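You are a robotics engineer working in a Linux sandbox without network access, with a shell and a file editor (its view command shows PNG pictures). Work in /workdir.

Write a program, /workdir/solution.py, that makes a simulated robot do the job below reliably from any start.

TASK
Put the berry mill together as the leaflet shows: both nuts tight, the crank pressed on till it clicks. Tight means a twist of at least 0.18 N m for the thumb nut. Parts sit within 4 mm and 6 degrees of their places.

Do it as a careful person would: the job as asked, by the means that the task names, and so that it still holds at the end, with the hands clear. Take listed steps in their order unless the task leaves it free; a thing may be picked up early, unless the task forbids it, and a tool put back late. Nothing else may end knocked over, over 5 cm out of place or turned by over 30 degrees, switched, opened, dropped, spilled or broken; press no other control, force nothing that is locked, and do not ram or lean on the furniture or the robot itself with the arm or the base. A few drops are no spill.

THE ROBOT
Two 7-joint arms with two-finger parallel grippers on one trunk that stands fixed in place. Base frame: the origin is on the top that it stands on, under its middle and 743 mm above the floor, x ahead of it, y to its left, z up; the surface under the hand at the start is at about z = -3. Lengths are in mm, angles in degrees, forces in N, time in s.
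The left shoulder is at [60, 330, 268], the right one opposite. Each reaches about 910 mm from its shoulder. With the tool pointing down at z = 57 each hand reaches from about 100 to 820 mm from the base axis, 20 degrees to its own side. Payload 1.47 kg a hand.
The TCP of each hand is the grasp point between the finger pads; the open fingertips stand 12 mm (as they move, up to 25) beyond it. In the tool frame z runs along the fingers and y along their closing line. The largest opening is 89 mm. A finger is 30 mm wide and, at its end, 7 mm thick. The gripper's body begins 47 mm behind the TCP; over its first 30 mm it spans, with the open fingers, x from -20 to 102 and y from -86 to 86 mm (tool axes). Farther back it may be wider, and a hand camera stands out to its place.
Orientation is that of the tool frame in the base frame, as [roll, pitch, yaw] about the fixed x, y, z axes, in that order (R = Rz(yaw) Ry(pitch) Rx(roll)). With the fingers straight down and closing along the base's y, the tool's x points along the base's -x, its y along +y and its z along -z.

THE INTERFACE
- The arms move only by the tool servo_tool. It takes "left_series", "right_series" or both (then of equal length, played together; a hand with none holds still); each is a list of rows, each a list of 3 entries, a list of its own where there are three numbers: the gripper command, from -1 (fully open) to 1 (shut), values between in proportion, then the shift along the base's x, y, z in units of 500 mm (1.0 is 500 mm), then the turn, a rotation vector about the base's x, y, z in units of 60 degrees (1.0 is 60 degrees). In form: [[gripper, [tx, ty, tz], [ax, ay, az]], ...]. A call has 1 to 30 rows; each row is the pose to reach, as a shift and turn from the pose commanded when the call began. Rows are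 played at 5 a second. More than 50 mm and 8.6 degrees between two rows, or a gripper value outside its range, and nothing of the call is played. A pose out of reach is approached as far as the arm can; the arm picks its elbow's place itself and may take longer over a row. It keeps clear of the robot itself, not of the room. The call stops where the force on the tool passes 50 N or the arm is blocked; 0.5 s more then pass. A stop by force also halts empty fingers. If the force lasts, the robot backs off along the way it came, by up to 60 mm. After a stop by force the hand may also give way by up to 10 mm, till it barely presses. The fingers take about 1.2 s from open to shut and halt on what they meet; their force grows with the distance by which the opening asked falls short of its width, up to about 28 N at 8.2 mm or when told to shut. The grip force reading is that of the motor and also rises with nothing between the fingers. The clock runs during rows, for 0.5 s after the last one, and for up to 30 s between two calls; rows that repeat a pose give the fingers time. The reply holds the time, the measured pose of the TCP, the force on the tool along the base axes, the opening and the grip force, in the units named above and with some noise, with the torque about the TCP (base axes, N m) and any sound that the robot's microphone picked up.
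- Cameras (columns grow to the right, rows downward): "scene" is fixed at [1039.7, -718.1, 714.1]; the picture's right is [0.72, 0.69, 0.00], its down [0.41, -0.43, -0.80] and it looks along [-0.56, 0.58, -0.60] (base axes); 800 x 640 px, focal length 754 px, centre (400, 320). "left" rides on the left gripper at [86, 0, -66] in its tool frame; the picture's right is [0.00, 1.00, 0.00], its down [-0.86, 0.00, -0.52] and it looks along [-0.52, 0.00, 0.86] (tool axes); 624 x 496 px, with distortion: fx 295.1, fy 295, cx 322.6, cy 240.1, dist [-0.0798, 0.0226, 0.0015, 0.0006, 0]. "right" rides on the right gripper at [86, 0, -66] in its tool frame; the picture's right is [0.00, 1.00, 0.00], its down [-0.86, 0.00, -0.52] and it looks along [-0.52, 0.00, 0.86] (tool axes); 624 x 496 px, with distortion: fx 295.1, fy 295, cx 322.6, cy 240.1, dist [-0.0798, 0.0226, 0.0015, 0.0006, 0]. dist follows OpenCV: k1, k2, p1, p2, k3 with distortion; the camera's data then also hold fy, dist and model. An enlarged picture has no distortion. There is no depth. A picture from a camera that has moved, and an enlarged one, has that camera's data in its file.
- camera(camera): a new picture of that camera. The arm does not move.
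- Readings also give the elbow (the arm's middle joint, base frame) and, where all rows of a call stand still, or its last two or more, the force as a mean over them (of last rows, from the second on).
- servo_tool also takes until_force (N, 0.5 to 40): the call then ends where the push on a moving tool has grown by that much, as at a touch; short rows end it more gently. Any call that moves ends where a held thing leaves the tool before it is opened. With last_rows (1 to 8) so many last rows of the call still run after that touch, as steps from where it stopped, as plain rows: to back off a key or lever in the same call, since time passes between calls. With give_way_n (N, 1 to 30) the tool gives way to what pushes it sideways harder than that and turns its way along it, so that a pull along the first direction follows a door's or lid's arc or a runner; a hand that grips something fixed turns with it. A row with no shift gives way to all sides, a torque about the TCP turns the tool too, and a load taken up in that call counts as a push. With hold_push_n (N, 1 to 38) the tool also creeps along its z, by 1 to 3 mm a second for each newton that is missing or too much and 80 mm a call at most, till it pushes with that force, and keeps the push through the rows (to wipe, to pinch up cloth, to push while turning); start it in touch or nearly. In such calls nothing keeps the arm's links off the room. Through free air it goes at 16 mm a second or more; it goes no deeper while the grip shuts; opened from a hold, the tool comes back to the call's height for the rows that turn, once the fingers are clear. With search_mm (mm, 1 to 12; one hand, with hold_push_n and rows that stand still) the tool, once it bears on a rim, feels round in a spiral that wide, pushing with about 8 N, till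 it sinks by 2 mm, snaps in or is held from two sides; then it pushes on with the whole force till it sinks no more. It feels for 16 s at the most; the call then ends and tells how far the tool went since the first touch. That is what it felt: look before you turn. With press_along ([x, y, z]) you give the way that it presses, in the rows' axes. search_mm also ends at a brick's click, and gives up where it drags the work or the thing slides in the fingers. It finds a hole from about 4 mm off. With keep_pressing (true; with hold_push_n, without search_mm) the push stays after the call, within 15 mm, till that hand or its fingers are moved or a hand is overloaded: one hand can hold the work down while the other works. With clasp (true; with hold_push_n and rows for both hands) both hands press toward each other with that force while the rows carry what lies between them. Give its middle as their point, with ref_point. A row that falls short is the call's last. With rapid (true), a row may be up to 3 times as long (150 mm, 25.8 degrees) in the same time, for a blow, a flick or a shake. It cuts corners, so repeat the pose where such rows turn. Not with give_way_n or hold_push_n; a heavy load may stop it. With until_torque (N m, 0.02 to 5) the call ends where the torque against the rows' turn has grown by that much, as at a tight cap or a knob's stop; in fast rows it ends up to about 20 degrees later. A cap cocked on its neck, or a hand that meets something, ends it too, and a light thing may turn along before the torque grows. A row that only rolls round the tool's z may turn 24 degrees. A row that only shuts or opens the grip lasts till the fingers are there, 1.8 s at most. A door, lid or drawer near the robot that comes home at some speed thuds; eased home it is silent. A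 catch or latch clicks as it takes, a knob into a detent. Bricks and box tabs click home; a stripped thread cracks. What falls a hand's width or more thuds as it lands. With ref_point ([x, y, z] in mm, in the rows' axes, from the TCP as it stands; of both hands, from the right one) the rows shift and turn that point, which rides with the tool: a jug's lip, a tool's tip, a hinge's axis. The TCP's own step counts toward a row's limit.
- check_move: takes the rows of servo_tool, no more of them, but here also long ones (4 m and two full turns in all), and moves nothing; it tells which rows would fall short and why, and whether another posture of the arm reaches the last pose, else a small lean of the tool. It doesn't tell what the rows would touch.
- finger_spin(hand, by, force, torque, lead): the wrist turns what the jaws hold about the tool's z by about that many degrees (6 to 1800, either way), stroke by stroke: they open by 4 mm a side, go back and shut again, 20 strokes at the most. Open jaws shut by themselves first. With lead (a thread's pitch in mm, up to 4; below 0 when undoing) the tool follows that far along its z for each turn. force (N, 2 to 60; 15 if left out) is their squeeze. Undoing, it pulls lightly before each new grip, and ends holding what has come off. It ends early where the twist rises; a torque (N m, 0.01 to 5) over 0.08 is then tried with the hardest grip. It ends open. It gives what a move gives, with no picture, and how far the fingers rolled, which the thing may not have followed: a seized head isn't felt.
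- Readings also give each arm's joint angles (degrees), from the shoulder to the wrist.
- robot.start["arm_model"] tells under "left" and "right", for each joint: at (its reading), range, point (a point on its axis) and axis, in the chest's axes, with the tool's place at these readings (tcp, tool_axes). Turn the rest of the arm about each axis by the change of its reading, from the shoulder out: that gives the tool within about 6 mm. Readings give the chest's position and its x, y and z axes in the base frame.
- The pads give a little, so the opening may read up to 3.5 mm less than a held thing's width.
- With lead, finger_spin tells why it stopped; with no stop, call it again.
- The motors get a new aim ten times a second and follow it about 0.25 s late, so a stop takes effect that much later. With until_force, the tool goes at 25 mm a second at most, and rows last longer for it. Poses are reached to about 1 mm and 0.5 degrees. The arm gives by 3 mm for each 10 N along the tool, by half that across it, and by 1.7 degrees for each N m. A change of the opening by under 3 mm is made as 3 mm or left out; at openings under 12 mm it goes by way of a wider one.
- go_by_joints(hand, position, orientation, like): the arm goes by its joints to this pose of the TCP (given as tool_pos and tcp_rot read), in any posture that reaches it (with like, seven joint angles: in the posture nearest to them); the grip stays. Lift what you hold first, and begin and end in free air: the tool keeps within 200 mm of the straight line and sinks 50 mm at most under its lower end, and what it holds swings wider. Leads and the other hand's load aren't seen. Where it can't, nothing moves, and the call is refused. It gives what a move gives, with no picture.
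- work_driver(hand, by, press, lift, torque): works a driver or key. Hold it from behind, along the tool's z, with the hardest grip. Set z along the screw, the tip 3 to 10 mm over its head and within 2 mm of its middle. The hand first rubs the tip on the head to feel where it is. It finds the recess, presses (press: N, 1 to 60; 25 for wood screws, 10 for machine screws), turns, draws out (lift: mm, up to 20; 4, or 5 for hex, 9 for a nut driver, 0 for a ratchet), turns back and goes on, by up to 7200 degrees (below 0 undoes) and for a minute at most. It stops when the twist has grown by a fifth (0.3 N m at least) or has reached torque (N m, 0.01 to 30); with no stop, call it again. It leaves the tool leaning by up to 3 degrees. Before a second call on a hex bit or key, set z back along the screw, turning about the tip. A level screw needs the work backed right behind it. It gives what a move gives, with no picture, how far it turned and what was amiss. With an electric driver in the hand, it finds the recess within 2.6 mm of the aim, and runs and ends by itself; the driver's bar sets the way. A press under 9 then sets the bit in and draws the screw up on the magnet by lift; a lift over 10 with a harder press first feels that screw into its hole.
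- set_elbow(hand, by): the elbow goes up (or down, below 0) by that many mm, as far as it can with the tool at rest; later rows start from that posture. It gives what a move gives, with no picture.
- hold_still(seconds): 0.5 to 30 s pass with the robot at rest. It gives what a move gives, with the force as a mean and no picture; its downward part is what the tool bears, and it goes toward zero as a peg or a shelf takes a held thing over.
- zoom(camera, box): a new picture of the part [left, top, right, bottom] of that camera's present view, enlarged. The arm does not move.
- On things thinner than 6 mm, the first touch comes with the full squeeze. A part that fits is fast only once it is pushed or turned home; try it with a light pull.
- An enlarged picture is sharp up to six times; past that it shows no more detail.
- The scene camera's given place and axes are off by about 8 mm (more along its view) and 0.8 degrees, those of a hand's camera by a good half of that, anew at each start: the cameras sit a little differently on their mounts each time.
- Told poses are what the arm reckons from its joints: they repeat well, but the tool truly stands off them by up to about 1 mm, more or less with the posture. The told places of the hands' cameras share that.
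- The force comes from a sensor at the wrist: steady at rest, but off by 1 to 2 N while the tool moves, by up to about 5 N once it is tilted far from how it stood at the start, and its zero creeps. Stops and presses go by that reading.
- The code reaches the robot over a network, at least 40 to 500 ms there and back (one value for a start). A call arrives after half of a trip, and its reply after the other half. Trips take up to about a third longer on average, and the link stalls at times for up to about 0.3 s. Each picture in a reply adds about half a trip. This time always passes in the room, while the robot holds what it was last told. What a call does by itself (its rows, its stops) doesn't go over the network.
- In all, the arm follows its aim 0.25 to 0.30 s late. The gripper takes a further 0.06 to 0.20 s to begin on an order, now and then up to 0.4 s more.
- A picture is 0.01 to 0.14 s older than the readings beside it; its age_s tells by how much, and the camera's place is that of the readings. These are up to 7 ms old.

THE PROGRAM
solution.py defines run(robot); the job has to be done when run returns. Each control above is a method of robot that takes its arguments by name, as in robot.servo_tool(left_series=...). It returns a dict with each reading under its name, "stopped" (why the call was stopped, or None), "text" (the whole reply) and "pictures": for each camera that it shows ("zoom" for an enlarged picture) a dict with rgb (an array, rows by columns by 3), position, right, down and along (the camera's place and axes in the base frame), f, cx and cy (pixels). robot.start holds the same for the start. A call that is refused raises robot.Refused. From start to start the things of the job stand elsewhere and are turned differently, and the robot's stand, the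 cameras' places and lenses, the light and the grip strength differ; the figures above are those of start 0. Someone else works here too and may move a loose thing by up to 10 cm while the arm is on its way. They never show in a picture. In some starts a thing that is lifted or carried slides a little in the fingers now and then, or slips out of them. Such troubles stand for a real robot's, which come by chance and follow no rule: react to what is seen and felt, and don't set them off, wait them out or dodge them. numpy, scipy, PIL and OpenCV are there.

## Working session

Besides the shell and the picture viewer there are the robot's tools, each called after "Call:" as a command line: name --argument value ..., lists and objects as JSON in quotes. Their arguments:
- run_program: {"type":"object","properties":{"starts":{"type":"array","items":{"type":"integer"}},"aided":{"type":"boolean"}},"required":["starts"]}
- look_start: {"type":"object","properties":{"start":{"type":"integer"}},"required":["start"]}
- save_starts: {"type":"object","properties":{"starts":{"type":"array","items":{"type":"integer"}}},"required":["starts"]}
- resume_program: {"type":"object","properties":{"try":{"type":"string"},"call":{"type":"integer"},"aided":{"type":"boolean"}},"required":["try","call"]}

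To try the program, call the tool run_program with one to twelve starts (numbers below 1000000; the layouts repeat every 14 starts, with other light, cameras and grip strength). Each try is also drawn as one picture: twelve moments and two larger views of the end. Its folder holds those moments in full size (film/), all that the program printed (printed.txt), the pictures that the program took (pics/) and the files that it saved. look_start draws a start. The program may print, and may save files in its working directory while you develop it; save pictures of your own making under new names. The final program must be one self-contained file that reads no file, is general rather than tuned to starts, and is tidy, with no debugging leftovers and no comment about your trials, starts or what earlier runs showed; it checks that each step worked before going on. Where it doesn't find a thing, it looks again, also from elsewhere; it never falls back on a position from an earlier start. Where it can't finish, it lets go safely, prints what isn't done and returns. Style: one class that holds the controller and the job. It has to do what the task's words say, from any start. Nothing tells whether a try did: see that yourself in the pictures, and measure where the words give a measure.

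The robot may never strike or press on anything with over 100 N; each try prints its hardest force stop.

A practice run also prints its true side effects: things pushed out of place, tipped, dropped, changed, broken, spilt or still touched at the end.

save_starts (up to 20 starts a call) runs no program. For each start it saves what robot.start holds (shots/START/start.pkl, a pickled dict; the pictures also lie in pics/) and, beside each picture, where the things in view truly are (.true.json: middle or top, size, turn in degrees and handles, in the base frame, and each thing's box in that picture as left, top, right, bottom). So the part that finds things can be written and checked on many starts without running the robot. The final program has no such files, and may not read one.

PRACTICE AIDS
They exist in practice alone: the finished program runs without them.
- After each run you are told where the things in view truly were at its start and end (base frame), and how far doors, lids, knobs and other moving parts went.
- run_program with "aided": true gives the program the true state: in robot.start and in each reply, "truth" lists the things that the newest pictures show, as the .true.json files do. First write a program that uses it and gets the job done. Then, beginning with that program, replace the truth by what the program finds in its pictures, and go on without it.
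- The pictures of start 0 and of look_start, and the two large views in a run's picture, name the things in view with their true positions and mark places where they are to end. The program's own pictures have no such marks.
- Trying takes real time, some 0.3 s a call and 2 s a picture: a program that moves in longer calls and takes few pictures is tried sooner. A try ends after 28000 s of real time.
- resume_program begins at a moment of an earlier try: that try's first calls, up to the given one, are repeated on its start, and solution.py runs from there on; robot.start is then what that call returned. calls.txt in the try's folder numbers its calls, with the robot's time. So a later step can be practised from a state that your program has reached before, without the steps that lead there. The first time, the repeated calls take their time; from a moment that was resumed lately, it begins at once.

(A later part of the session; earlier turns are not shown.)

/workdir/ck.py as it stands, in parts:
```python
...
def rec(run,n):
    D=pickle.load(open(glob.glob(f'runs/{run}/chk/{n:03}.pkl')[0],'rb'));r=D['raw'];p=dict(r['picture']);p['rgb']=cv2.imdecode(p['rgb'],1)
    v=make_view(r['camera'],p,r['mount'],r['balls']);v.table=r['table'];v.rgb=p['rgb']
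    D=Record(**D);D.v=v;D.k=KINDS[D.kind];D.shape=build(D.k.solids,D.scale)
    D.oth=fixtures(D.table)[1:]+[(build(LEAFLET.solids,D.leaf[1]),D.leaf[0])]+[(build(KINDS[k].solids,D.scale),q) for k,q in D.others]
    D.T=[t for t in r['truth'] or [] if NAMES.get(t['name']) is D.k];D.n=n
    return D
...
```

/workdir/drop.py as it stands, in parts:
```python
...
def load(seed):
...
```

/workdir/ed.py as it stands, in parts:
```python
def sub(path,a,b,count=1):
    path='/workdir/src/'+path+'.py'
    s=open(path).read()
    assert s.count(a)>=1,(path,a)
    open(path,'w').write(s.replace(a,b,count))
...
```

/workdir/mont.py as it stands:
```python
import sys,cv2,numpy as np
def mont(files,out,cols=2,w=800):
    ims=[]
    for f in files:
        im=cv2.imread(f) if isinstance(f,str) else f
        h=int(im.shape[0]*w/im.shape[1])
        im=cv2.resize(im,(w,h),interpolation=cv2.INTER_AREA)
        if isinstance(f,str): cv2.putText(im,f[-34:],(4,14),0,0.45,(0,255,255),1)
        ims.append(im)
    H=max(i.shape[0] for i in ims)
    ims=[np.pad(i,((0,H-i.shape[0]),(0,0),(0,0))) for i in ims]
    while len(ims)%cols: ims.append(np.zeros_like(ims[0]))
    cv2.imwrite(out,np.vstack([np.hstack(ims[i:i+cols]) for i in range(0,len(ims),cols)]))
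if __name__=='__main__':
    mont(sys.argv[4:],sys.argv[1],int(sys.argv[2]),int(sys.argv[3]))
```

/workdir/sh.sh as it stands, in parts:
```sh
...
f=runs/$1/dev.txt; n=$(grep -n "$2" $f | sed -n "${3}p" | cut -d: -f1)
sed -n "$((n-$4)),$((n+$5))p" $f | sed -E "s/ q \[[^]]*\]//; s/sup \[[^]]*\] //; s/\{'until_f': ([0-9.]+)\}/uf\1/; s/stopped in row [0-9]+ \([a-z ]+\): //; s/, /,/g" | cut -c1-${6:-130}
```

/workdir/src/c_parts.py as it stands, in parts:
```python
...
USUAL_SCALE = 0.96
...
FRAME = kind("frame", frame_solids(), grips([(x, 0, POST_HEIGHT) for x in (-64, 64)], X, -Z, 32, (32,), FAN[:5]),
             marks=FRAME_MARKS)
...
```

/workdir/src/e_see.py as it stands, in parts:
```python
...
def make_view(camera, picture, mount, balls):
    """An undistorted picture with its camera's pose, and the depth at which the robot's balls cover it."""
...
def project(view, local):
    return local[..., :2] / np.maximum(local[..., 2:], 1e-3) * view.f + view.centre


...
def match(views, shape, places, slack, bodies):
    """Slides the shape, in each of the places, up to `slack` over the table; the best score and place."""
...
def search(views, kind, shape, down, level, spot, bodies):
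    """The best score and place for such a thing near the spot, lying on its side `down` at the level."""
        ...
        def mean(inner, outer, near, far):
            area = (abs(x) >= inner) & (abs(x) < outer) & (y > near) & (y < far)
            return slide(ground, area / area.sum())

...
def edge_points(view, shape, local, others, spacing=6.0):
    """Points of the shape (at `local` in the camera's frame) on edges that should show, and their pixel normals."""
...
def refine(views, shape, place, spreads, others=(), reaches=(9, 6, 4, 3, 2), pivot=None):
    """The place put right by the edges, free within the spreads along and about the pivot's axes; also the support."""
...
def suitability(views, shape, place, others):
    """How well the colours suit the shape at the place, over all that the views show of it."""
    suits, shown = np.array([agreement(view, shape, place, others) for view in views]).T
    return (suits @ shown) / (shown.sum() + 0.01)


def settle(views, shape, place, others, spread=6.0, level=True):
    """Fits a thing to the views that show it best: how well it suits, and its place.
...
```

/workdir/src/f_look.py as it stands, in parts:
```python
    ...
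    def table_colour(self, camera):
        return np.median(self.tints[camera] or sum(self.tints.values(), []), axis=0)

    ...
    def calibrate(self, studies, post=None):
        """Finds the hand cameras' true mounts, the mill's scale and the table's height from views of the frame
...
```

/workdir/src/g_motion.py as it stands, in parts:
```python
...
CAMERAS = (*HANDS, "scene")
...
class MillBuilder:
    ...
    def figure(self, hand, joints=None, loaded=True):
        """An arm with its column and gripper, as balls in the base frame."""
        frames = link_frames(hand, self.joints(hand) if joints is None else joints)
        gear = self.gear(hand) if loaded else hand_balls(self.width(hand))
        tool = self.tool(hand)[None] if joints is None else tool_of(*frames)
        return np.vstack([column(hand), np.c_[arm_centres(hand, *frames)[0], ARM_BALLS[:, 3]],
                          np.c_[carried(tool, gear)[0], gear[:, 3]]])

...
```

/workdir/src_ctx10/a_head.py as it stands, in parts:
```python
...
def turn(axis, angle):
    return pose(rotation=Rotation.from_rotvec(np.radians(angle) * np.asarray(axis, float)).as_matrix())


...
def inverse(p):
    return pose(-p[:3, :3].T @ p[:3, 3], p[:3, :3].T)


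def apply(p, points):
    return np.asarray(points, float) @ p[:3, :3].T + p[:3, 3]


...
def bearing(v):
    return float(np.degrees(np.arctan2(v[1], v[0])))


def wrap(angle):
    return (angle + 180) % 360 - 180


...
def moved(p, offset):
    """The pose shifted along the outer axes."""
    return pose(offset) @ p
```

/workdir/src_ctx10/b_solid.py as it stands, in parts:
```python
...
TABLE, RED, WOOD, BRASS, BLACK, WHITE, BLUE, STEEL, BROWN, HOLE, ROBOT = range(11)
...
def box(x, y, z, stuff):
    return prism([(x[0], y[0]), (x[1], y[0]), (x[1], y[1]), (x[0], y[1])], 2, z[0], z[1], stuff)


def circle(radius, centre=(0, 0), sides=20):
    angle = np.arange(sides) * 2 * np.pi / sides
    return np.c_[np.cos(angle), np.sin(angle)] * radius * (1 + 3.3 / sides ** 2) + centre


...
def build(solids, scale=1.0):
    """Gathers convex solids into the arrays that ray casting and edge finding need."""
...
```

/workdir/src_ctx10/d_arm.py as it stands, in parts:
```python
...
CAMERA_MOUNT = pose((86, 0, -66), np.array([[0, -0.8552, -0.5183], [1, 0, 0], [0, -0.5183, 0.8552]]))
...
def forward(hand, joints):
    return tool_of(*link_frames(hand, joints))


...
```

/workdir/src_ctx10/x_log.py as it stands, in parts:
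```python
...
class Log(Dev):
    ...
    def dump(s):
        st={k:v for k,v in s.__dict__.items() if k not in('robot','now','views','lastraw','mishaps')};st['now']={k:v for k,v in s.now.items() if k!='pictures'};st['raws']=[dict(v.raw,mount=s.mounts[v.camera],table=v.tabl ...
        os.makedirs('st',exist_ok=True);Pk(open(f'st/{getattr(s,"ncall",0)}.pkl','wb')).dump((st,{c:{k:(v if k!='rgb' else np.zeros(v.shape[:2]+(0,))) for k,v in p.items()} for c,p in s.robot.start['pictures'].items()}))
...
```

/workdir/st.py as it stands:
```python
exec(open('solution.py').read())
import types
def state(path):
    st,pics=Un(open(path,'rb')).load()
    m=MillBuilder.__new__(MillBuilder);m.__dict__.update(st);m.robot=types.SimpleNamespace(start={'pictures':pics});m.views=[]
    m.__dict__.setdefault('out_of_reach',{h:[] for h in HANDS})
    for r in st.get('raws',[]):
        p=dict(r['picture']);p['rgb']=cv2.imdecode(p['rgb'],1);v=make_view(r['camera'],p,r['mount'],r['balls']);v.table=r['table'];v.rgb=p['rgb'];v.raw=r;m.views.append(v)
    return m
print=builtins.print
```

```bash
cd /workdir && export OMP_NUM_THREADS=1; grep -E "^ \. (9[5-9]|10[3-6]|11[1-5]|12[0-3]|12[89]|13[01]) " runs/050_start2822/dev.txt | sed -E "s/\{'until_f': ([0-9.]+)\}/uf\1/; s/stopped in row [0-9]+ \([a-z ]+\): //; s/, /,/g" | cut -c1-130; sed -n '/^def pan_solids/,/^def /p' src/c_parts.py | head -20; sed -n '/^PAN = /,/^CAP/p' src/c_parts.py; sed -n '/^def frame_solids/,/^def /p' src/c_parts.py; python ck.py 050_start2822 15 17 17r 16
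```

```text
 . 95 servo uf4  r [464.3,-43.6,73.9] F [-0.1,0.0,-0.4] w 13.1 q [35,17,0,122,0,40,-64]  
 . 96 servo uf4  r [472.8,-104.7,74.4] F [0.3,0.5,-0.8] w 13.1 q [30,13,-1,128,2,38,-71]  
 . 97 servo uf4 STOP r [474.7,-117.8,68.5] F [-0.5,-0.1,0.3] w 13.1 q [28,14,-2,129,1,37,-72]  ['touch']
 . 98 servo uf4 STOP r [474.7,-117.9,68.5] F [0.4,-0.1,0.6] w 13.1 q [28,14,-1,129,2,37,-72]  ['touch']
 . 99 servo   r [464.2,-45.4,126.5] F [0.5,0.0,-0.6] w 13.1 q [33,12,2,120,0,48,-63]  
 . 103 servo uf4  r [464.6,-43.9,73.7] F [0.3,0.0,-0.6] w 13.1 q [32,17,3,122,1,40,-64]  
 . 104 servo uf4  r [472.4,-105.2,73.2] F [-0.1,0.1,-0.5] w 13.1 q [27,14,1,128,2,38,-72]  
 . 105 servo uf4 STOP r [474.0,-117.9,68.1] F [-0.4,0.1,1.1] w 13.1 q [26,14,1,129,2,37,-72]  ['touch']
 . 106 servo uf4 STOP r [474.5,-119.1,67.8] F [0.1,-0.3,0.6] w 13.1 q [26,14,1,129,2,37,-72]  ['touch']
 . 111 servo uf4  r [463.6,-41.8,74.5] F [0.8,-0.2,-0.3] w 13.1 q [30,17,5,123,2,39,-65]  
 . 112 servo uf4  r [472.1,-102.6,74.8] F [-0.1,0.1,-0.5] w 13.1 q [25,14,3,128,3,38,-72]  
 . 113 servo uf4 STOP r [474.3,-115.4,69.1] F [-0.1,0.1,0.1] w 13.1 q [24,14,3,129,3,37,-74]  ['touch']
 . 114 servo uf4 STOP r [474.1,-117.4,68.4] F [0.2,-0.6,0.9] w 13.1 q [24,13,3,130,2,36,-74]  ['touch']
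 . 115 servo uf4 STOP r [474.0,-117.6,68.1] F [0.6,-0.2,0.4] w 13.1 q [24,13,3,130,2,36,-74]  ['touch']
 . 120 servo uf4  r [465.5,-46.2,73.9] F [0.2,0.3,-0.7] w 13.1 q [27,17,7,123,2,39,-66]  
 . 121 servo uf4  r [473.5,-106.8,73.6] F [0.4,0.5,-0.6] w 13.1 q [22,14,5,128,3,38,-73]  
 . 122 servo uf4 STOP r [475.5,-119.5,68.8] F [0.3,-0.3,1.0] w 13.1 q [21,14,5,129,3,37,-75]  ['touch']
 . 123 servo uf4 STOP r [475.3,-120.0,68.0] F [0.2,0.2,0.4] w 13.1 q [21,14,5,130,3,37,-75]  ['touch']
 . 128 servo uf4  r [464.0,-40.5,74.7] F [0.0,0.1,-0.5] w 13.1 q [26,17,9,123,2,39,-66]  
 . 129 servo uf4  r [472.0,-101.7,74.2] F [-0.3,0.1,-0.7] w 13.1 q [20,14,7,128,4,38,-74]  
 . 130 servo uf4 STOP r [474.1,-114.4,69.2] F [-0.2,-0.2,0.9] w 13.1 q [20,14,7,130,4,36,-75]  ['touch']
 . 131 servo uf4 STOP r [475.0,-115.4,69.0] F [0.2,-0.8,1.1] w 13.1 q [19,14,7,129,4,36,-75]  ['touch']
def pan_solids():
    outer, inner = rounded(45, 65, 7), rounded(42.5, 62.5, 4.5)
    walls = [prism([outer[i], outer[i - 1], inner[i - 1], inner[i]], 2, 0, 35, WHITE, True)
             for i in range(len(outer))]
    return walls + [prism(inner, 2, 0, 2.5, WHITE, True), box((-6.5, 6.5), (-91, -65), (16, 33), BLUE)]


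def roller_solids(shaft_end, centre=(0, 0)):
PAN = kind("pan", pan_solids(), grips([(0, -83, 24)], X, -Z, 13, (8, 4), (0, 10, 20, 30, 40, 50, -15, -30)),
           grips([(0, -83, 24)], X, -Z, 13, (6,), ROUND, 0.5) + grips([(0, -83, 24.5)], Z, Y, 17, (6,), ROUND, 0.5)
           + grips([(0, -80, 24)], X, Z, 13, (4,), FAR, 0.5, True)
           + grips([(x, y, 27) for x in (-43.7, 43.7) for y in (0, -35, 35)], X, -Z, 2.5, (10,), FAN, 2)
           + grips([(0, 63.7, 27)], Y, -Z, 2.5, (10,), FAN, 2),
           faces=((-Z, 0), (Y, 1), (Z, 2), (X, 2), (-X, 2)), seats=[shift(0, -4.5, 12.5)],
           way=[(0, -130, 80), (0, -130, 22), (0, -65, 22), (0, -30, 5), (0, 0, 5)], marks=pan_solids()[-1:])
SHORT_ROLLER = roller("short roller", 74, 21, 15, twins=(0, 180))
LONG_ROLLER = roller("long roller", 104, -21, 21, marks=[rod(0, (0, 0), 5.5, 80, 104, STEEL, 12)])
CAP = kind("cap", cap_solids(),
def frame_solids():
    solids = []
    for side in (-1, 1):
        wall = (48 * side, 76 * side)
        solids += [box(wall, (-58, 58), (12.5, 93.6), RED), rod(2, (62 * side, 0), 3, POST_HEIGHT, 141.5, STEEL, 12)]
        solids += [box(wall, span, (93.6, POST_HEIGHT), RED) for span in ((-58, -27.5), (-13.9, 13.9), (27.5, 58))]
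        solids += [box((76 * side, 80 * side), (-13.7, 33.8), (85.5, 121), RED),
                   box((-48, 48), (43 * side, 58 * side), (82.4, 99), RED),
                   box((-48, 48), (55 * side, 58 * side), (99, 109.2), RED)]
    return solids + [box((-100, 100), (-75, 75), (0, 12.5), BROWN)] + FRAME_MARKS


def rounded(half_x, half_y, radius):
```

View /workdir/v/a.png

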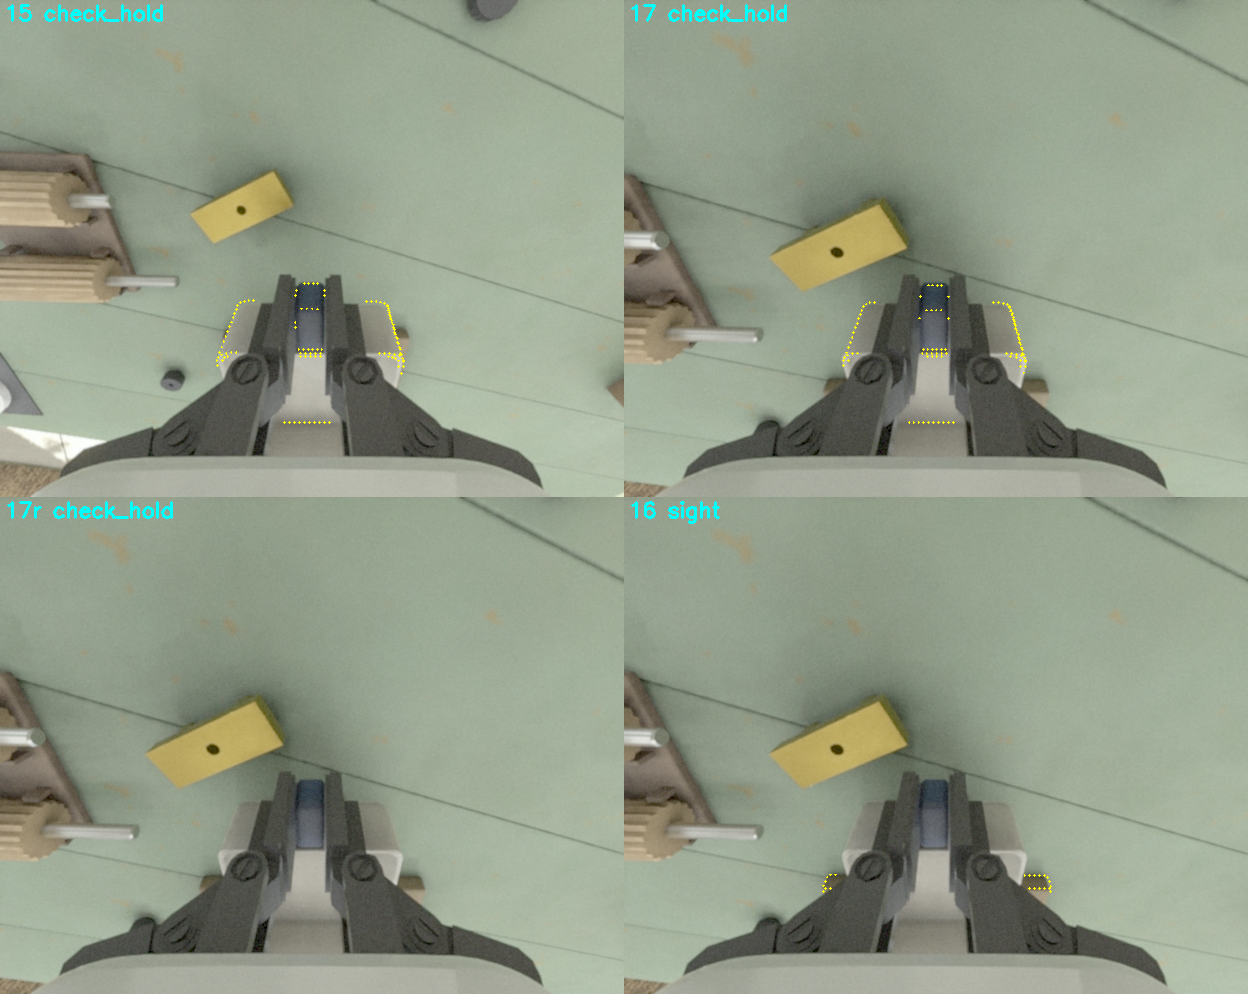

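```bash
cd /workdir && export OMP_NUM_THREADS=1; grep -n -A3 "^FRAME_MARKS" src/c_parts.py; grep -n -A4 "^FRAME = " src/c_parts.py; sed -n '/== measure_mill/,/== find_part\|^close/p' runs/050_start2822/dev.txt | sed -E "s/ F \[[^]]*\]//; s/ q \[[^]]*\]//" | cut -c1-200; sed -n 60,125p src/x_log.py | grep -n "calib\|sighting\|right_way\|study" | cut -c1-260; ls runs/050_start2822/pics | wc -l; ls runs/050_start2822/pics | grep png | head -40 | tr '\n' ' '; grep -n zoom runs/050_start2822/calls.txt | head -26 | cut -d' ' -f1 | cut -d: -f2 | tr '\n' ' '
```

```text
7:FRAME_MARKS = [box((-40, 40), (60.5, 68), (12.5, 23), BROWN), box((-80, -76), (-33.8, -13.7), (85.5, 121), RED)]
8-
9-
10-def frame_solids():
121:FRAME = kind("frame", frame_solids(), grips([(x, 0, POST_HEIGHT) for x in (-64, 64)], X, -Z, 32, (32,), FAN[:5]),
122-             marks=FRAME_MARKS)
123-PAN = kind("pan", pan_solids(), grips([(0, -83, 24)], X, -Z, 13, (8, 4), (0, 10, 20, 30, 40, 50, -15, -30)),
124-           grips([(0, -83, 24)], X, -Z, 13, (6,), ROUND, 0.5) + grips([(0, -83, 24.5)], Z, Y, 17, (6,), ROUND, 0.5)
125-           + grips([(0, -80, 24)], X, Z, 13, (4,), FAR, 0.5, True)
== measure_mill  | call 21 t 34.2 real 34 sim 29 cpu 5 MB 223
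 . 22 go_by   l [558.8, -68.5, 272.3] w 88.8  
 . 23 go_by   l [527.0, -185.1, 201.0] w 88.8  
 . 26 go_by   l [593.6, -47.8, 269.0] w 88.8  
 . 29 go_by   l [625.4, -53.3, 342.6] w 88.8  
 . 32 go_by   l [526.3, -194.4, 286.3] w 88.8  
 . 33 go_by   l [382.9, -310.4, 236.6] w 88.8  
 . 36 go_by   l [229.7, 36.4, 577.4] w 88.8  
 . 37 go_by   r [361.6, -506.8, 263.7] w 88.8  
 . 38 go_by   r [519.1, -255.7, 219.2] w 88.8  
 . 41 go_by   r [543.0, -57.5, 268.4] w 88.8  
 . 44 go_by   r [628.1, -267.0, 342.7] w 88.8  
 . 45 go_by   r [602.6, -489.4, 409.2] w 88.8  
 . 48 go_by   r [551.3, -256.0, 220.9] w 88.8  
calib table 2.1 scale 0.943 err [ 0.3 -0.5  2.8] yaw -0.1 tilt 0 [(-1.0, 0.945)]
 . 51 servo   r [551.4, -256.1, 220.6] w 0.0  
 . 52 go_by   r [555.1, -280.2, 217.5] w 0.0  
begin right cost 0.0 open 0 z [-0. -0. -1.]
 . 53 servo   r [554.3, -279.6, 171.7] w 0.0  
 . 54 servo {'until_f': 4} STOP r [555.3, -279.8, 138.7] w 0.0  ['stopped in row 14 (right hand): touch']
 . 55 servo {'until_f': 4} STOP r [555.4, -279.8, 138.7] w 0.0  ['stopped in row 3 (right hand): touch']
 . 56 servo   r [554.6, -280.2, 218.3] w 0.0  
 . 57 servo   r [554.5, -280.2, 218.1] w 88.8  
calib table -1.5 scale 0.942 err [ 0.4 -0.5 -0.9] yaw -0.2 tilt 0 [(-1.0, 0.945)]
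 . 58 go_by   l [320.0, 112.4, 577.8] w 88.8  
 . 59 go_by   r [772.6, -130.6, 225.8] w 88.8  
close #1 hopper [(0.91, 0), (0.43, 2), (0.26, 1), (0.18, 1)] err [-0.  -2.3 -0.4] yaw -0.6 tilt 0
30:    def calibrate(s,*a):
31:        MillBuilder.calibrate(s,*a);print('calib table %.1f scale %.3f'%(s.table,s.scale),s.err(FRAME,s.frame.place),[(t['foot_top_z'][0],t['size'][0]/200) for t in s.lastraw['truth'] or [] if t['name']=='mill frame'])
362
000_left.png 000_right.png 000_scene.png 001_zoom.png 002_zoom.png 003_zoom.png 008_zoom.png 011_zoom.png 013_zoom.png 020_zoom.png 022_zoom.png 026_zoom.png 030_zoom.png 031_zoom.png 034_zoom.png 035_zoom.png 037_zoom.png 038_zoom.png 042_zoom.png 043_zoom.png 048_zoom.png 049_zoom.png 052_zoom.png 053_zoom.png 057_zoom.png 058_zoom.png 061_zoom.png 062_zoom.png 076_zoom.png 079_zoom.png 081_zoom.png 085_zoom.png 088_zoom.png 090_zoom.png 093_zoom.png 095_zoom.png 099_zoom.png 100_zoom.png 102_zoom.png 105_zoom.png 1 2 3 7 9 11 16 18 21 24 25 27 28 30 31 34 35 39 40 42 43 46 47 49 50 60 
```

```bash
cd /workdir && export OMP_NUM_THREADS=1 OPENBLAS_NUM_THREADS=1 && cat > stud.py <<'E'
exec(open('st.py').read())
import re,glob,os,json,sys
YAW={0:-68,1:-94,2:94,3:50,4:30,5:-165,7:46,8:8,9:-108,10:106,11:170,12:-85,13:142}
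def studies(d):
    L=open(d+'/dev.txt').read().split('\n')
    a=[i for i,l in enumerate(L) if l.startswith('== measure_mill')][0];b=[i for i,l in enumerate(L) if l.startswith('calib')][0]
    c0=int(re.search(r'call (\d+)',L[a])[1]);c1=int(re.match(r' \. (\d+)',next(l for l in L[b:] if l.startswith(' . ')))[1])
    cp=int(re.search(r'call (\d+)',next(l for l in L if l.startswith('== place_frame')))[1])
    sts=[p for p in sorted(glob.glob(d+'/st/*.pkl'),key=lambda p:int(os.path.basename(p)[:-4])) if c1<int(os.path.basename(p)[:-4])<=cp]
    m=state(sts[0])
    zc=[int(l.split()[0]) for l in open(d+'/calls.txt') if 'zoom' in l];pics=sorted(glob.glob(d+'/pics/*_zoom.png'),key=lambda p:int(os.path.basename(p).split('_')[0]))
    ref=[int(l.split()[0]) for l in L if 'REFUSED' in l]
    moves=[(int(k[1]),'left' if k[2]=='l' else 'right',np.array(eval(k[3]),float)) for l in L for k in [re.match(r' \. (\d+) .* ([lr]) \[.* q (\[[^]]*\])',l)] if k]
    out=[]
    for c,p in zip(zc,pics):
        if not c0<c<c1: continue
        q={h:j for n,h,j in moves if n<c};pic=json.load(open(p[:-3]+'json'));pic['rgb']=cv2.imread(p)[...,::-1]
        h=min(q,key=lambda h:np.linalg.norm((forward(h,q[h])[0]@CAMERA_MOUNT)[:3,3]-pic['position']))
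        m.now.update({'left_grip_width':89.,'right_grip_width':89.})
        v=make_view(h,pic,m.mounts[h],np.vstack([m.figure(k,q[k]) for k in q]));v.table=m.table_colour(h);v.rgb=pic['rgb'];out.append(v)
    s=int(d.split('start')[1])
    if s%14 in YAW and abs(wrap(bearing(m.frame.place[:3,0])-YAW[s%14]))>90: m.frame.place=m.frame.place@turn(Z,180)
    return m,out[1::2]
RUNS=[d for d in sorted(glob.glob('runs/03[1-9]_start*')+glob.glob('runs/0[4-9]*_start*')) if os.path.exists(d+'/dev.txt') and '== measure_mill' in open(d+'/dev.txt').read() and '== place_frame' in open(d+'/dev.txt').read()]
E
cat > t86.py <<'E'
exec(open('stud.py').read())
for d in RUNS[int(sys.argv[1])::2]:
    try: m,V=studies(d)
    except Exception as e: print(d,'ERR',repr(e)[:50]);continue
    marks,shape=build(FRAME.marks,m.scale),m.frame.shape
    r=[refine(V,marks,p,np.full(6,.3),[(shape,p)],(3,2))[1] for p in (m.frame.place,settle(V,shape,m.frame.place@turn(Z,180),(),3.).place)]
    print('%.2f %.2f %.2f'%(r[0]-r[1],*r),d[5:].replace('start',''),len(V),flush=True)
E
(python t86.py 0 > o1.txt 2>&1 &  python t86.py 1 > o2.txt 2>&1; wait); sort -n o1.txt o2.txt | paste - - - -
```

```text
0.04 0.53 0.49 050_2836 8	0.06 0.49 0.43 050_2822 8	0.07 0.53 0.46 048_2822 8	0.09 0.58 0.49 039_204 8
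0.17 0.69 0.52 037_186 8	0.18 0.58 0.40 050_2842 8	0.18 0.64 0.46 042_2808 8	0.19 0.63 0.44 039_200 8
0.19 0.66 0.46 031_144 8	0.21 0.65 0.43 042_2809 8	0.24 0.80 0.56 046_2815 8	0.25 0.76 0.51 048_2829 8
0.26 0.64 0.37 048_2830 8	0.26 0.76 0.49 039_205 8	0.28 0.69 0.41 050_2839 8	0.28 0.70 0.42 031_142 8
0.29 0.67 0.38 039_206 8	0.29 0.70 0.42 037_151 8	0.29 0.73 0.44 041_2800 8	0.30 0.66 0.36 046_2816 8
0.30 0.76 0.45 031_149 8	0.31 0.74 0.42 042_2812 8	0.31 0.74 0.43 031_141 8	0.32 0.73 0.42 042_2814 8
0.34 0.71 0.37 031_140 8	0.34 0.74 0.40 031_146 8	0.35 0.72 0.37 042_2811 8	0.36 0.65 0.29 050_2830 8
0.36 0.68 0.32 037_156 8	0.36 0.68 0.32 048_2832 8	0.36 0.70 0.34 037_157 8	0.37 0.73 0.36 039_202 8
0.37 0.74 0.38 048_2823 8	0.38 0.75 0.37 039_201 8	0.38 0.76 0.38 037_140 8	0.38 0.77 0.39 037_191 8
0.38 0.79 0.42 042_2810 8	0.39 0.66 0.27 039_209 8	0.39 0.67 0.28 050_2844 8	0.39 0.78 0.39 050_2841 8
0.40 0.74 0.34 046_2820 8	0.40 0.76 0.36 037_180 8	0.41 0.73 0.32 042_2813 8	0.41 0.74 0.33 046_2813 8
0.41 0.75 0.34 037_148 8	0.43 0.73 0.30 046_2818 8	0.43 0.77 0.34 039_203 8	0.44 0.73 0.29 046_2819 8
0.48 0.77 0.28 042_2807 8	0.48 0.79 0.31 048_2831 8	0.49 0.83 0.33 046_2817 8	0.50 0.83 0.33 050_2833 8
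0.56 0.85 0.29 046_2807 8			
```

```bash
cd /workdir && export OMP_NUM_THREADS=1 OPENBLAS_NUM_THREADS=1 && cat > t87.py <<'E'
exec(open('stud.py').read())
from mont import mont
m,V=studies('runs/'+sys.argv[1]);ims=[]
marks,shape=build(FRAME.marks,m.scale),m.frame.shape
for v in V:
    im=np.sqrt(v.rgb[...,::-1]*255.).astype(np.uint8).copy()
    for p,c in ((m.frame.place,(0,255,0)),(m.frame.place@turn(Z,180),(255,255,0))):
        loc=inverse(v.place)@p;pts,n=edge_points(v,marks,loc,[(shape,p)],7.)
        for q in project(v,apply(loc,pts)): cv2.circle(im,(int(q[0]*8),int(q[1]*8)),6,c,-1,shift=3)
    ims.append(im[20:-20,50:-50])
mont(ims,'v/a.png',4,480)
E
python t87.py 050_start2822
```

```text
(no output)
```

View /workdir/v/a.png

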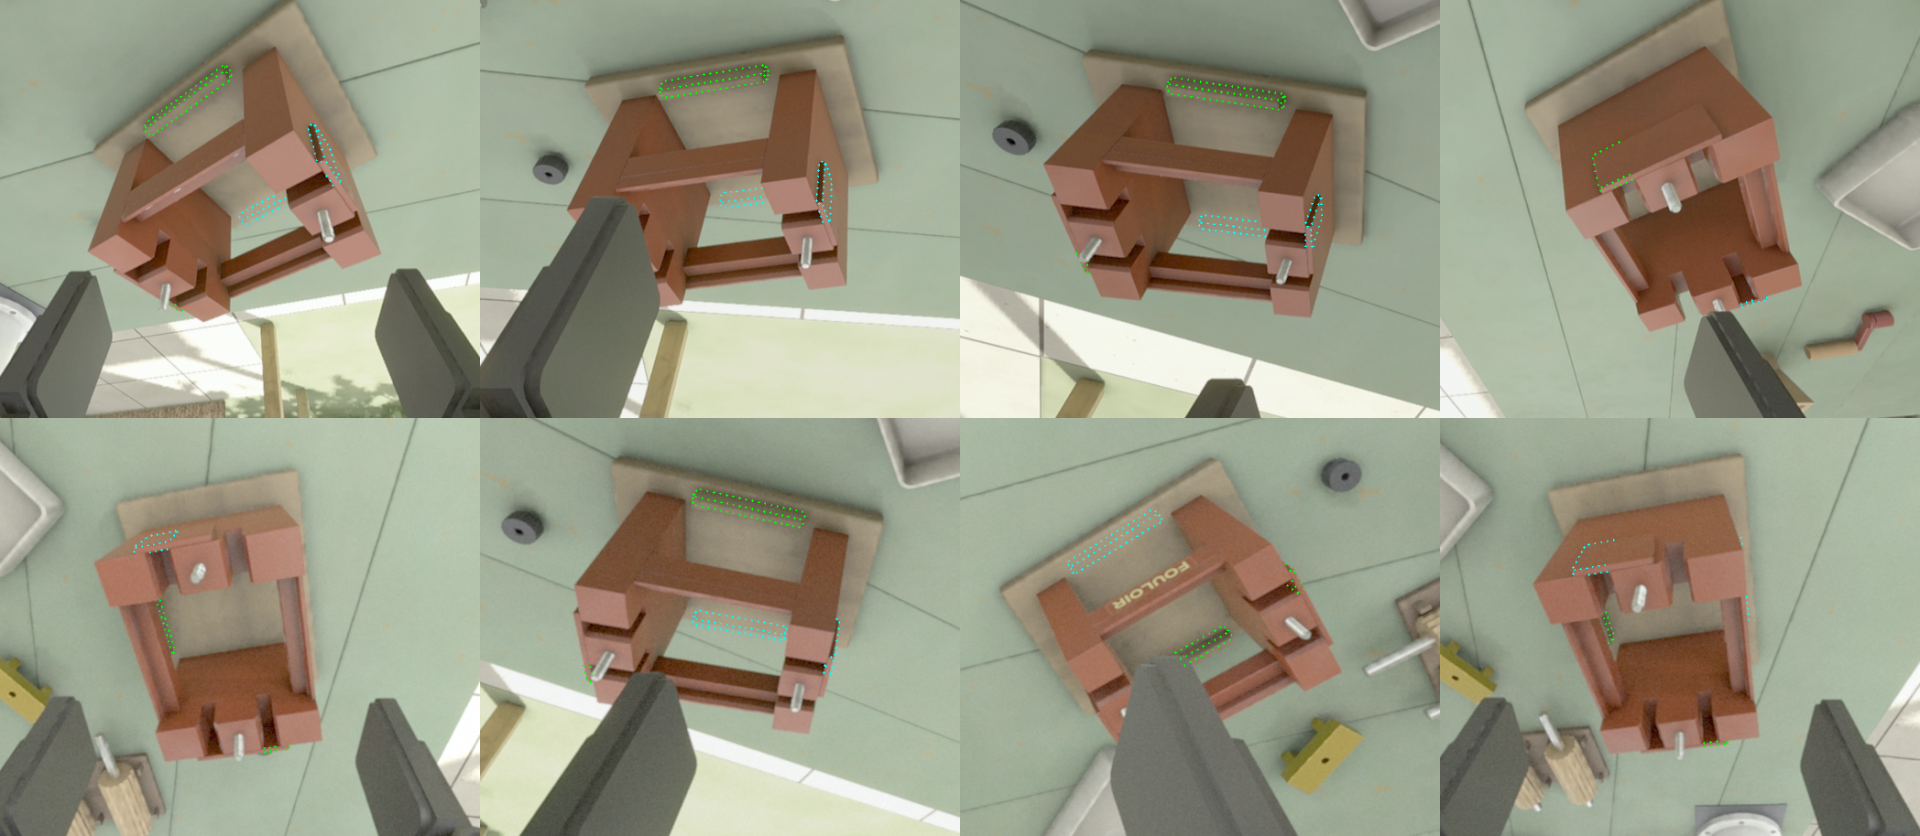

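```bash
cd /workdir && export OMP_NUM_THREADS=1 OPENBLAS_NUM_THREADS=1 && cat > t86.py <<'E'
exec(open('stud.py').read())
bar=FRAME.marks[0];plate=box((-80,-76),(13.7,33.8),(85.5,121),RED)
R=[]
for d in RUNS[int(sys.argv[1])::2]:
    try: m,V=studies(d)
    except Exception as e: print(d,'ERR',repr(e)[:50]);continue
    shape=m.frame.shape;P=(m.frame.place,m.frame.place@turn(Z,180));row=[]
    for ms in ([bar],[plate],[bar,plate]):
        marks=build(ms,m.scale)
        row.append([refine(V,marks,p,np.full(6,.3),[(shape,p)],(3,2))[1] for p in P])
    marks=build([bar],m.scale);rest=build(FRAME.solids[:-2],m.scale)
    row.append([suitability(V,marks,p,[(rest,p)]) for p in P])
    f=refine(V,marks,P[0],(2,2,2,.3,.3,.3),[(rest,P[0])],(6,4,3,2),P[0]);off=(inverse(P[0])@f[0])[:3,3]
    R.append((d,row,off,f[1]))
pickle.dump(R,open(f't86_{sys.argv[1]}.pkl','wb'))
E
(python t86.py 0 > o1.txt 2>&1 &  python t86.py 1 > o2.txt 2>&1; wait); cat o1.txt o2.txt; cat > t88.py <<'E'
import pickle,numpy as np
np.set_printoptions(precision=2,suppress=True,linewidth=170)
R=pickle.load(open('t86_0.pkl','rb'))+pickle.load(open('t86_1.pkl','rb'))
A=np.array([r[1] for r in R])
A=np.concatenate([A,A[:,:1]*A[:,3:4]],1)
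for k in range(A.shape[1]): print(k,'margin',np.sort(A[:,k,0]-A[:,k,1])[:8],'right',np.percentile(A[:,k,0],[0,50,100]),'wrong',np.percentile(A[:,k,1],[0,50,100]))
print(np.median([r[2] for r in R],0),np.std([r[2] for r in R],0),np.median([r[3] for r in R]))
E
python t88.py
```

```text
0 margin [0.16 0.24 0.31 0.33 0.35 0.39 0.39 0.4 ] right [0.37 0.66 0.85] wrong [0.05 0.17 0.4 ]
1 margin [0.36 0.46 0.46 0.46 0.48 0.48 0.49 0.49] right [0.64 0.92 1.  ] wrong [0.16 0.33 0.48]
2 margin [0.21 0.29 0.33 0.35 0.37 0.4  0.41 0.41] right [0.5  0.72 0.84] wrong [0.14 0.21 0.36]
3 margin [-0.26 -0.23 -0.22 -0.22 -0.21 -0.2  -0.19 -0.17] right [0.66 0.89 0.99] wrong [0.5  0.97 1.  ]
4 margin [0.15 0.23 0.24 0.24 0.28 0.32 0.32 0.33] right [0.33 0.58 0.78] wrong [0.05 0.16 0.38]
[0.04 0.99 4.27] [0.23 0.87 2.7 ] 0.8368055555555556
```

```bash
cd /workdir && export OMP_NUM_THREADS=1 OPENBLAS_NUM_THREADS=1 && cat > t89.py <<'E'
exec(open('stud.py').read())
S={}
for d in RUNS[2::6]:
    m,V=studies(d);rest=build(FRAME.solids[:-2],m.scale);p=m.frame.place
    for k in itertools.product((60.5,61.5),(68,69,70),(23,24.5,26,27.5)):
        marks=build([box((-40,40),k[:2],(12.5,k[2]),BROWN)],m.scale)
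        S.setdefault(k,[]).append(refine(V,marks,p,np.full(6,.1),[(rest,p)],(2,))[1])
for k in sorted(S,key=lambda k:-np.mean(S[k]))[:7]: print(k,np.round(S[k],2),np.mean(S[k]).round(3))
E
python t89.py
```

```text
(61.5, 68, 27.5) [0.94 0.92 0.76 0.94 0.88 0.8  0.96 0.91 0.9 ] 0.889
(61.5, 69, 27.5) [0.92 0.89 0.85 0.95 0.87 0.84 0.87 0.9  0.91] 0.888
(61.5, 69, 26) [0.94 0.86 0.6  0.95 0.74 0.48 0.74 0.9  0.85] 0.784
(60.5, 68, 27.5) [0.74 0.85 0.66 0.77 0.78 0.64 0.9  0.81 0.82] 0.774
(61.5, 70, 27.5) [0.71 0.85 0.65 0.84 0.82 0.68 0.8  0.73 0.72] 0.755
(61.5, 68, 26) [0.79 0.84 0.61 0.82 0.7  0.6  0.81 0.78 0.78] 0.748
(61.5, 70, 26) [0.85 0.74 0.55 0.87 0.79 0.57 0.74 0.74 0.68] 0.725
```

```bash
cd /workdir && export OMP_NUM_THREADS=1 OPENBLAS_NUM_THREADS=1 && sed -i 's/itertools.product((60.5,61.5),(68,69,70),(23,24.5,26,27.5))/itertools.product((61.5,62,62.5),(68,68.5),(27,27.5,28,28.5,29.5))/' t89.py && python t89.py
```

```text
(62, 68.5, 27.5) [0.99 0.95 0.88 0.95 0.94 0.92 1.   0.9  0.97] 0.944
(62, 68.5, 28) [0.99 0.95 0.89 0.96 0.93 0.91 0.99 0.9  0.97] 0.943
(62, 68.5, 28.5) [0.98 0.94 0.89 0.96 0.92 0.9  0.97 0.9  0.97] 0.938
(62.5, 68.5, 28) [0.97 0.94 0.88 0.97 0.92 0.89 1.   0.89 0.97] 0.936
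(62, 68, 28) [0.98 0.94 0.82 0.95 0.96 0.89 1.   0.91 0.95] 0.932
(62.5, 68.5, 27.5) [0.99 0.95 0.85 0.95 0.92 0.85 0.99 0.88 0.97] 0.927
(62, 68.5, 27) [0.99 0.93 0.8  0.94 0.93 0.88 1.   0.89 0.96] 0.925
```

```bash
cd /workdir && export OMP_NUM_THREADS=1 OPENBLAS_NUM_THREADS=1 && python - <<'E'
from ed import *
sub('c_parts','''FRAME_MARKS = [box((-40, 40), (60.5, 68), (12.5, 23), BROWN), box((-80, -76), (-33.8, -13.7), (85.5, 121), RED)]''',
'''FRAME_MARKS = [box((-40, 40), (62, 68.5), (12.5, 27.8), BROWN), box((-80, -76), (13.7, 33.8), (85.5, 121), RED)]''')
sub('c_parts','''box((76 * side, 80 * side), (-13.7, 33.8), (85.5, 121), RED)''','''box((76 * side, 80 * side), (-13.7 * side, 33.8 * side), (85.5, 121), RED)''')
E
sed -n 1,8p src/c_parts.py; grep -n -A5 "^def box" src/b_solid.py; ./mk.sh x_log.py; sed -i 's/shape=m.frame.shape;P=/shape=build(FRAME.solids,m.scale);P=/' t86.py; (python t86.py 0 > o1.txt 2>&1 &  python t86.py 1 > o2.txt 2>&1; wait); python t88.py
```

```text
# ------------------------------------------------------------------ parts
# Sizes are those of a mill with a 200 mm base; the common scale is measured at run time.
# The frame's x runs along the shafts toward the crank, and the pan enters from its -y.

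USUAL_SCALE = 0.96
POST_HEIGHT = 121.4
FRAME_MARKS = [box((-40, 40), (62, 68.5), (12.5, 27.8), BROWN), box((-80, -76), (13.7, 33.8), (85.5, 121), RED)]

13:def box(x, y, z, stuff):
14-    return prism([(x[0], y[0]), (x[1], y[0]), (x[1], y[1]), (x[0], y[1])], 2, z[0], z[1], stuff)
15-
16-
17-def circle(radius, centre=(0, 0), sides=20):
18-    angle = np.arange(sides) * 2 * np.pi / sides
--
82:def box_distance(points, low, high):
83-    return np.linalg.norm(np.maximum(np.maximum(low - points, points - high), 0), axis=-1)
84-
85-
86-def body_gaps(centres, radii, bodies, enough=40.0):
87-    """Least gap, up to `enough`, between each of n sets of balls and the (shape, pose) bodies."""
0 margin [0.5  0.53 0.56 0.58 0.59 0.6  0.63 0.66] right [0.73 0.94 1.  ] wrong [0.02 0.14 0.35]
1 margin [0.36 0.46 0.46 0.46 0.48 0.48 0.49 0.49] right [0.64 0.92 1.  ] wrong [0.16 0.33 0.48]
2 margin [0.48 0.49 0.51 0.53 0.58 0.6  0.6  0.61] right [0.78 0.92 0.99] wrong [0.1  0.2  0.32]
3 margin [-0.2  -0.2  -0.17 -0.13 -0.1  -0.1  -0.1  -0.07] right [0.7  0.92 0.98] wrong [0.46 0.9  1.  ]
4 margin [0.5  0.53 0.54 0.57 0.58 0.59 0.62 0.62] right [0.65 0.85 0.94] wrong [0.01 0.13 0.25]
[0.01 0.14 0.52] [0.22 0.19 0.35] 0.9417249417249417
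```

```bash
cd /workdir && export OMP_NUM_THREADS=1 OPENBLAS_NUM_THREADS=1 && cat > t90.py <<'E'
exec(open('stud.py').read())
exec(open('ck.py').read().split('\n',1)[1])
for d in RUNS[int(sys.argv[1])::2]:
    m,V=studies(d);true=m.frame.place;m.views=[];m.mounts={c:np.eye(4) for c in CAMERAS}
    for v in V: v.place=v.told
    m.frame.shape=build(FRAME.solids,USUAL_SCALE);m.frame.place=moved(true@turn(Z,180),(4,-4,-true[2,3]))
    m.calibrate(V);marks,shape=build(FRAME.marks,m.scale),m.frame.shape
    r=[refine(V,marks,p,np.full(6,.3),[(shape,p)],(3,2))[1] for p in (settle(V,shape,m.frame.place@turn(Z,180),(),3.).place,m.frame.place)]
    print('frame %.2f %.2f %.2f'%(r[0]-r[1],*r),d[5:],flush=True)
    for n in range(1,14):
        try: D=rec(d[5:],n)
        except Exception: continue
        if D.tag=='close' and D.k.marks:
            marks=build(D.k.marks,D.scale)
            r=sorted(refine([D.v],marks,p,np.full(6,.3),[(D.shape,p)],(3,2))[1] for p in (D.after,settle([D.v],D.shape,D.after@turn(Z,180),(),3.).place))[::-1]
            print(D.kind,'%.2f %.2f %.2f'%(r[0]-r[1],*r),d[5:],n,flush=True)
E
(timeout 570 python t90.py 0 > o1.txt 2>&1 & timeout 570 python t90.py 1 > o2.txt 2>&1; wait); for k in frame rollers pan; do cat o1.txt o2.txt | grep -c "^$k"; cat o1.txt o2.txt | grep "^$k" | sort -k2,2n | head -5; done; grep -hv "^frame\|^rollers\|^pan" o1.txt o2.txt | head
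```

```text
60
frame 0.45 0.78 0.33 048_start2822
frame 0.48 0.78 0.30 050_start2836
frame 0.51 0.79 0.28 050_start2822
frame 0.56 0.77 0.21 048_start2830
frame 0.57 0.87 0.30 031_start141
56
rollers 0.00 0.00 0.00 037_start148 3
rollers 0.00 0.00 0.00 037_start151 11
rollers 0.00 0.00 0.00 037_start151 5
rollers 0.00 0.00 0.00 037_start191 5
rollers 0.00 0.00 0.00 039_start201 2
63
pan 0.00 0.00 0.00 031_start146 10
pan 0.00 0.00 0.00 031_start146 12
pan 0.00 0.00 0.00 031_start146 4
pan 0.00 0.00 0.00 031_start146 8
pan 0.00 0.00 0.00 039_start200 2
```

```bash
cd /workdir && for k in rollers pan; do cat o1.txt o2.txt | grep "^$k" | grep -v "0.00 0.00 0.00" | sort -k2,2n | head -6 | while read a b c d run n; do echo "$a $b $c $d $run $(grep "^close #$n " runs/$run/dev.txt | cut -c1-100)"; done; done; cat o1.txt o2.txt | grep "0.00 0.00 0.00" | while read a b c d run n; do echo "$run $(grep "^close #$n " runs/$run/dev.txt | cut -c1-70)"; done | head -30 | paste - -
```

```text
rollers 0.28 0.75 0.47 031_start144 close #3 rollers [(0.72, 0)] at [153.9 -56.9  20.7]
rollers 0.38 0.38 0.00 046_start2817 close #3 rollers [(0.71, 0)] at [573.7 415.2  12.7]
rollers 0.42 0.42 0.00 037_start191 close #6 rollers [(0.08, 0)] at [378.6 596.2  18.9]
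rollers 0.50 0.50 0.00 037_start157 close #3 rollers [(0.58, 0)] at [571.  414.8  13. ]
rollers 0.50 0.50 0.00 042_start2807 close #3 rollers [(0.71, 0)] at [527.5 362.3  19.8]
rollers 0.50 0.50 0.00 042_start2813 close #3 rollers [(0.75, 0)] at [197.5 -16.4  13.4]
pan 0.21 0.21 0.00 031_start146 close #6 pan [(0.19, 0), (0.23, 2), (0.09, 2), (0.06, 2)] err [ 110.5 -555.5   -0.6] yaw -19.5 tilt 
pan 0.39 0.71 0.32 050_start2839 close #2 pan [(0.85, 0), (0.83, 2), (0.5, 1), (0.26, 2)] err [-0.3  0.8 -1.1] yaw -0.3 tilt 0
pan 0.39 0.78 0.39 039_start201 close #10 pan [(0.63, 0), (0.62, 2), (0.24, 2), (0.19, 1)] err [-0.3  0.5 -0.8] yaw -0.4 tilt 0
pan 0.68 0.68 0.00 048_start2823 close #2 pan [(0.79, 0), (0.86, 2), (0.26, 2), (0.25, 2)] err [ 0.3 -0.7 -0.2] yaw -0.0 tilt 0
pan 0.71 0.71 0.00 042_start2811 close #2 pan [(0.79, 0), (0.81, 2), (0.45, 1), (0.29, 2)] err [-0.4  0.6 -2.5] yaw -0.3 tilt 0
pan 0.76 0.76 0.00 037_start140 close #2 pan [(0.65, 0), (0.63, 2), (0.27, 1), (0.22, 2)] err [-0.7  0.7 -0.9] yaw -0.5 tilt 0
031_start146 close #4 pan [(0.29, 2), (0.28, 2), (0.1, 1), (0.1, 2)] err [-360.4  8	031_start146 close #8 pan [(0.17, 2), (0.18, 2), (0.09, 0), (0.09, 1)] err [ -37.1 
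031_start146 close #10 pan [(0.33, 2), (0.34, 2), (0.17, 0), (0.17, 1)] err [-331.9	031_start146 close #12 pan [(0.28, 2), (0.28, 2), (0.1, 1), (0.08, 2)] err [-360.7 
037_start151 close #5 rollers [] [103. 152.  21.]	037_start151 close #11 rollers [(0.43, 0)] at [201.8 -30.6  20.9]
039_start200 close #2 pan [(0.19, 2), (0.16, 2), (0.22, 1), (0.17, 0)] err [-727.9 	037_start148 close #3 rollers [(0.58, 0)] at [274.3 -89.1  19.8]
037_start191 close #5 rollers [(0.09, 0)] at [ 334.5 -904.2   18.9]	039_start201 close #2 rollers [(0.72, 0)] at [229.8 -90.5  18.5]
039_start201 close #8 pan [(0.19, 1), (0.11, 0), (0.1, 2), (0.09, 2)] err [-959.2  	046_start2815 close #2 pan [(0.29, 2), (0.24, 2), (0.25, 1), (0.3, 2)] err [ 379.3 -
048_start2822 close #3 rollers [(0.67, 0)] at [274.2 -88.8  19.5]	050_start2833 close #3 rollers [(0.59, 0)] at [229.1 -89.5  18.8]
```

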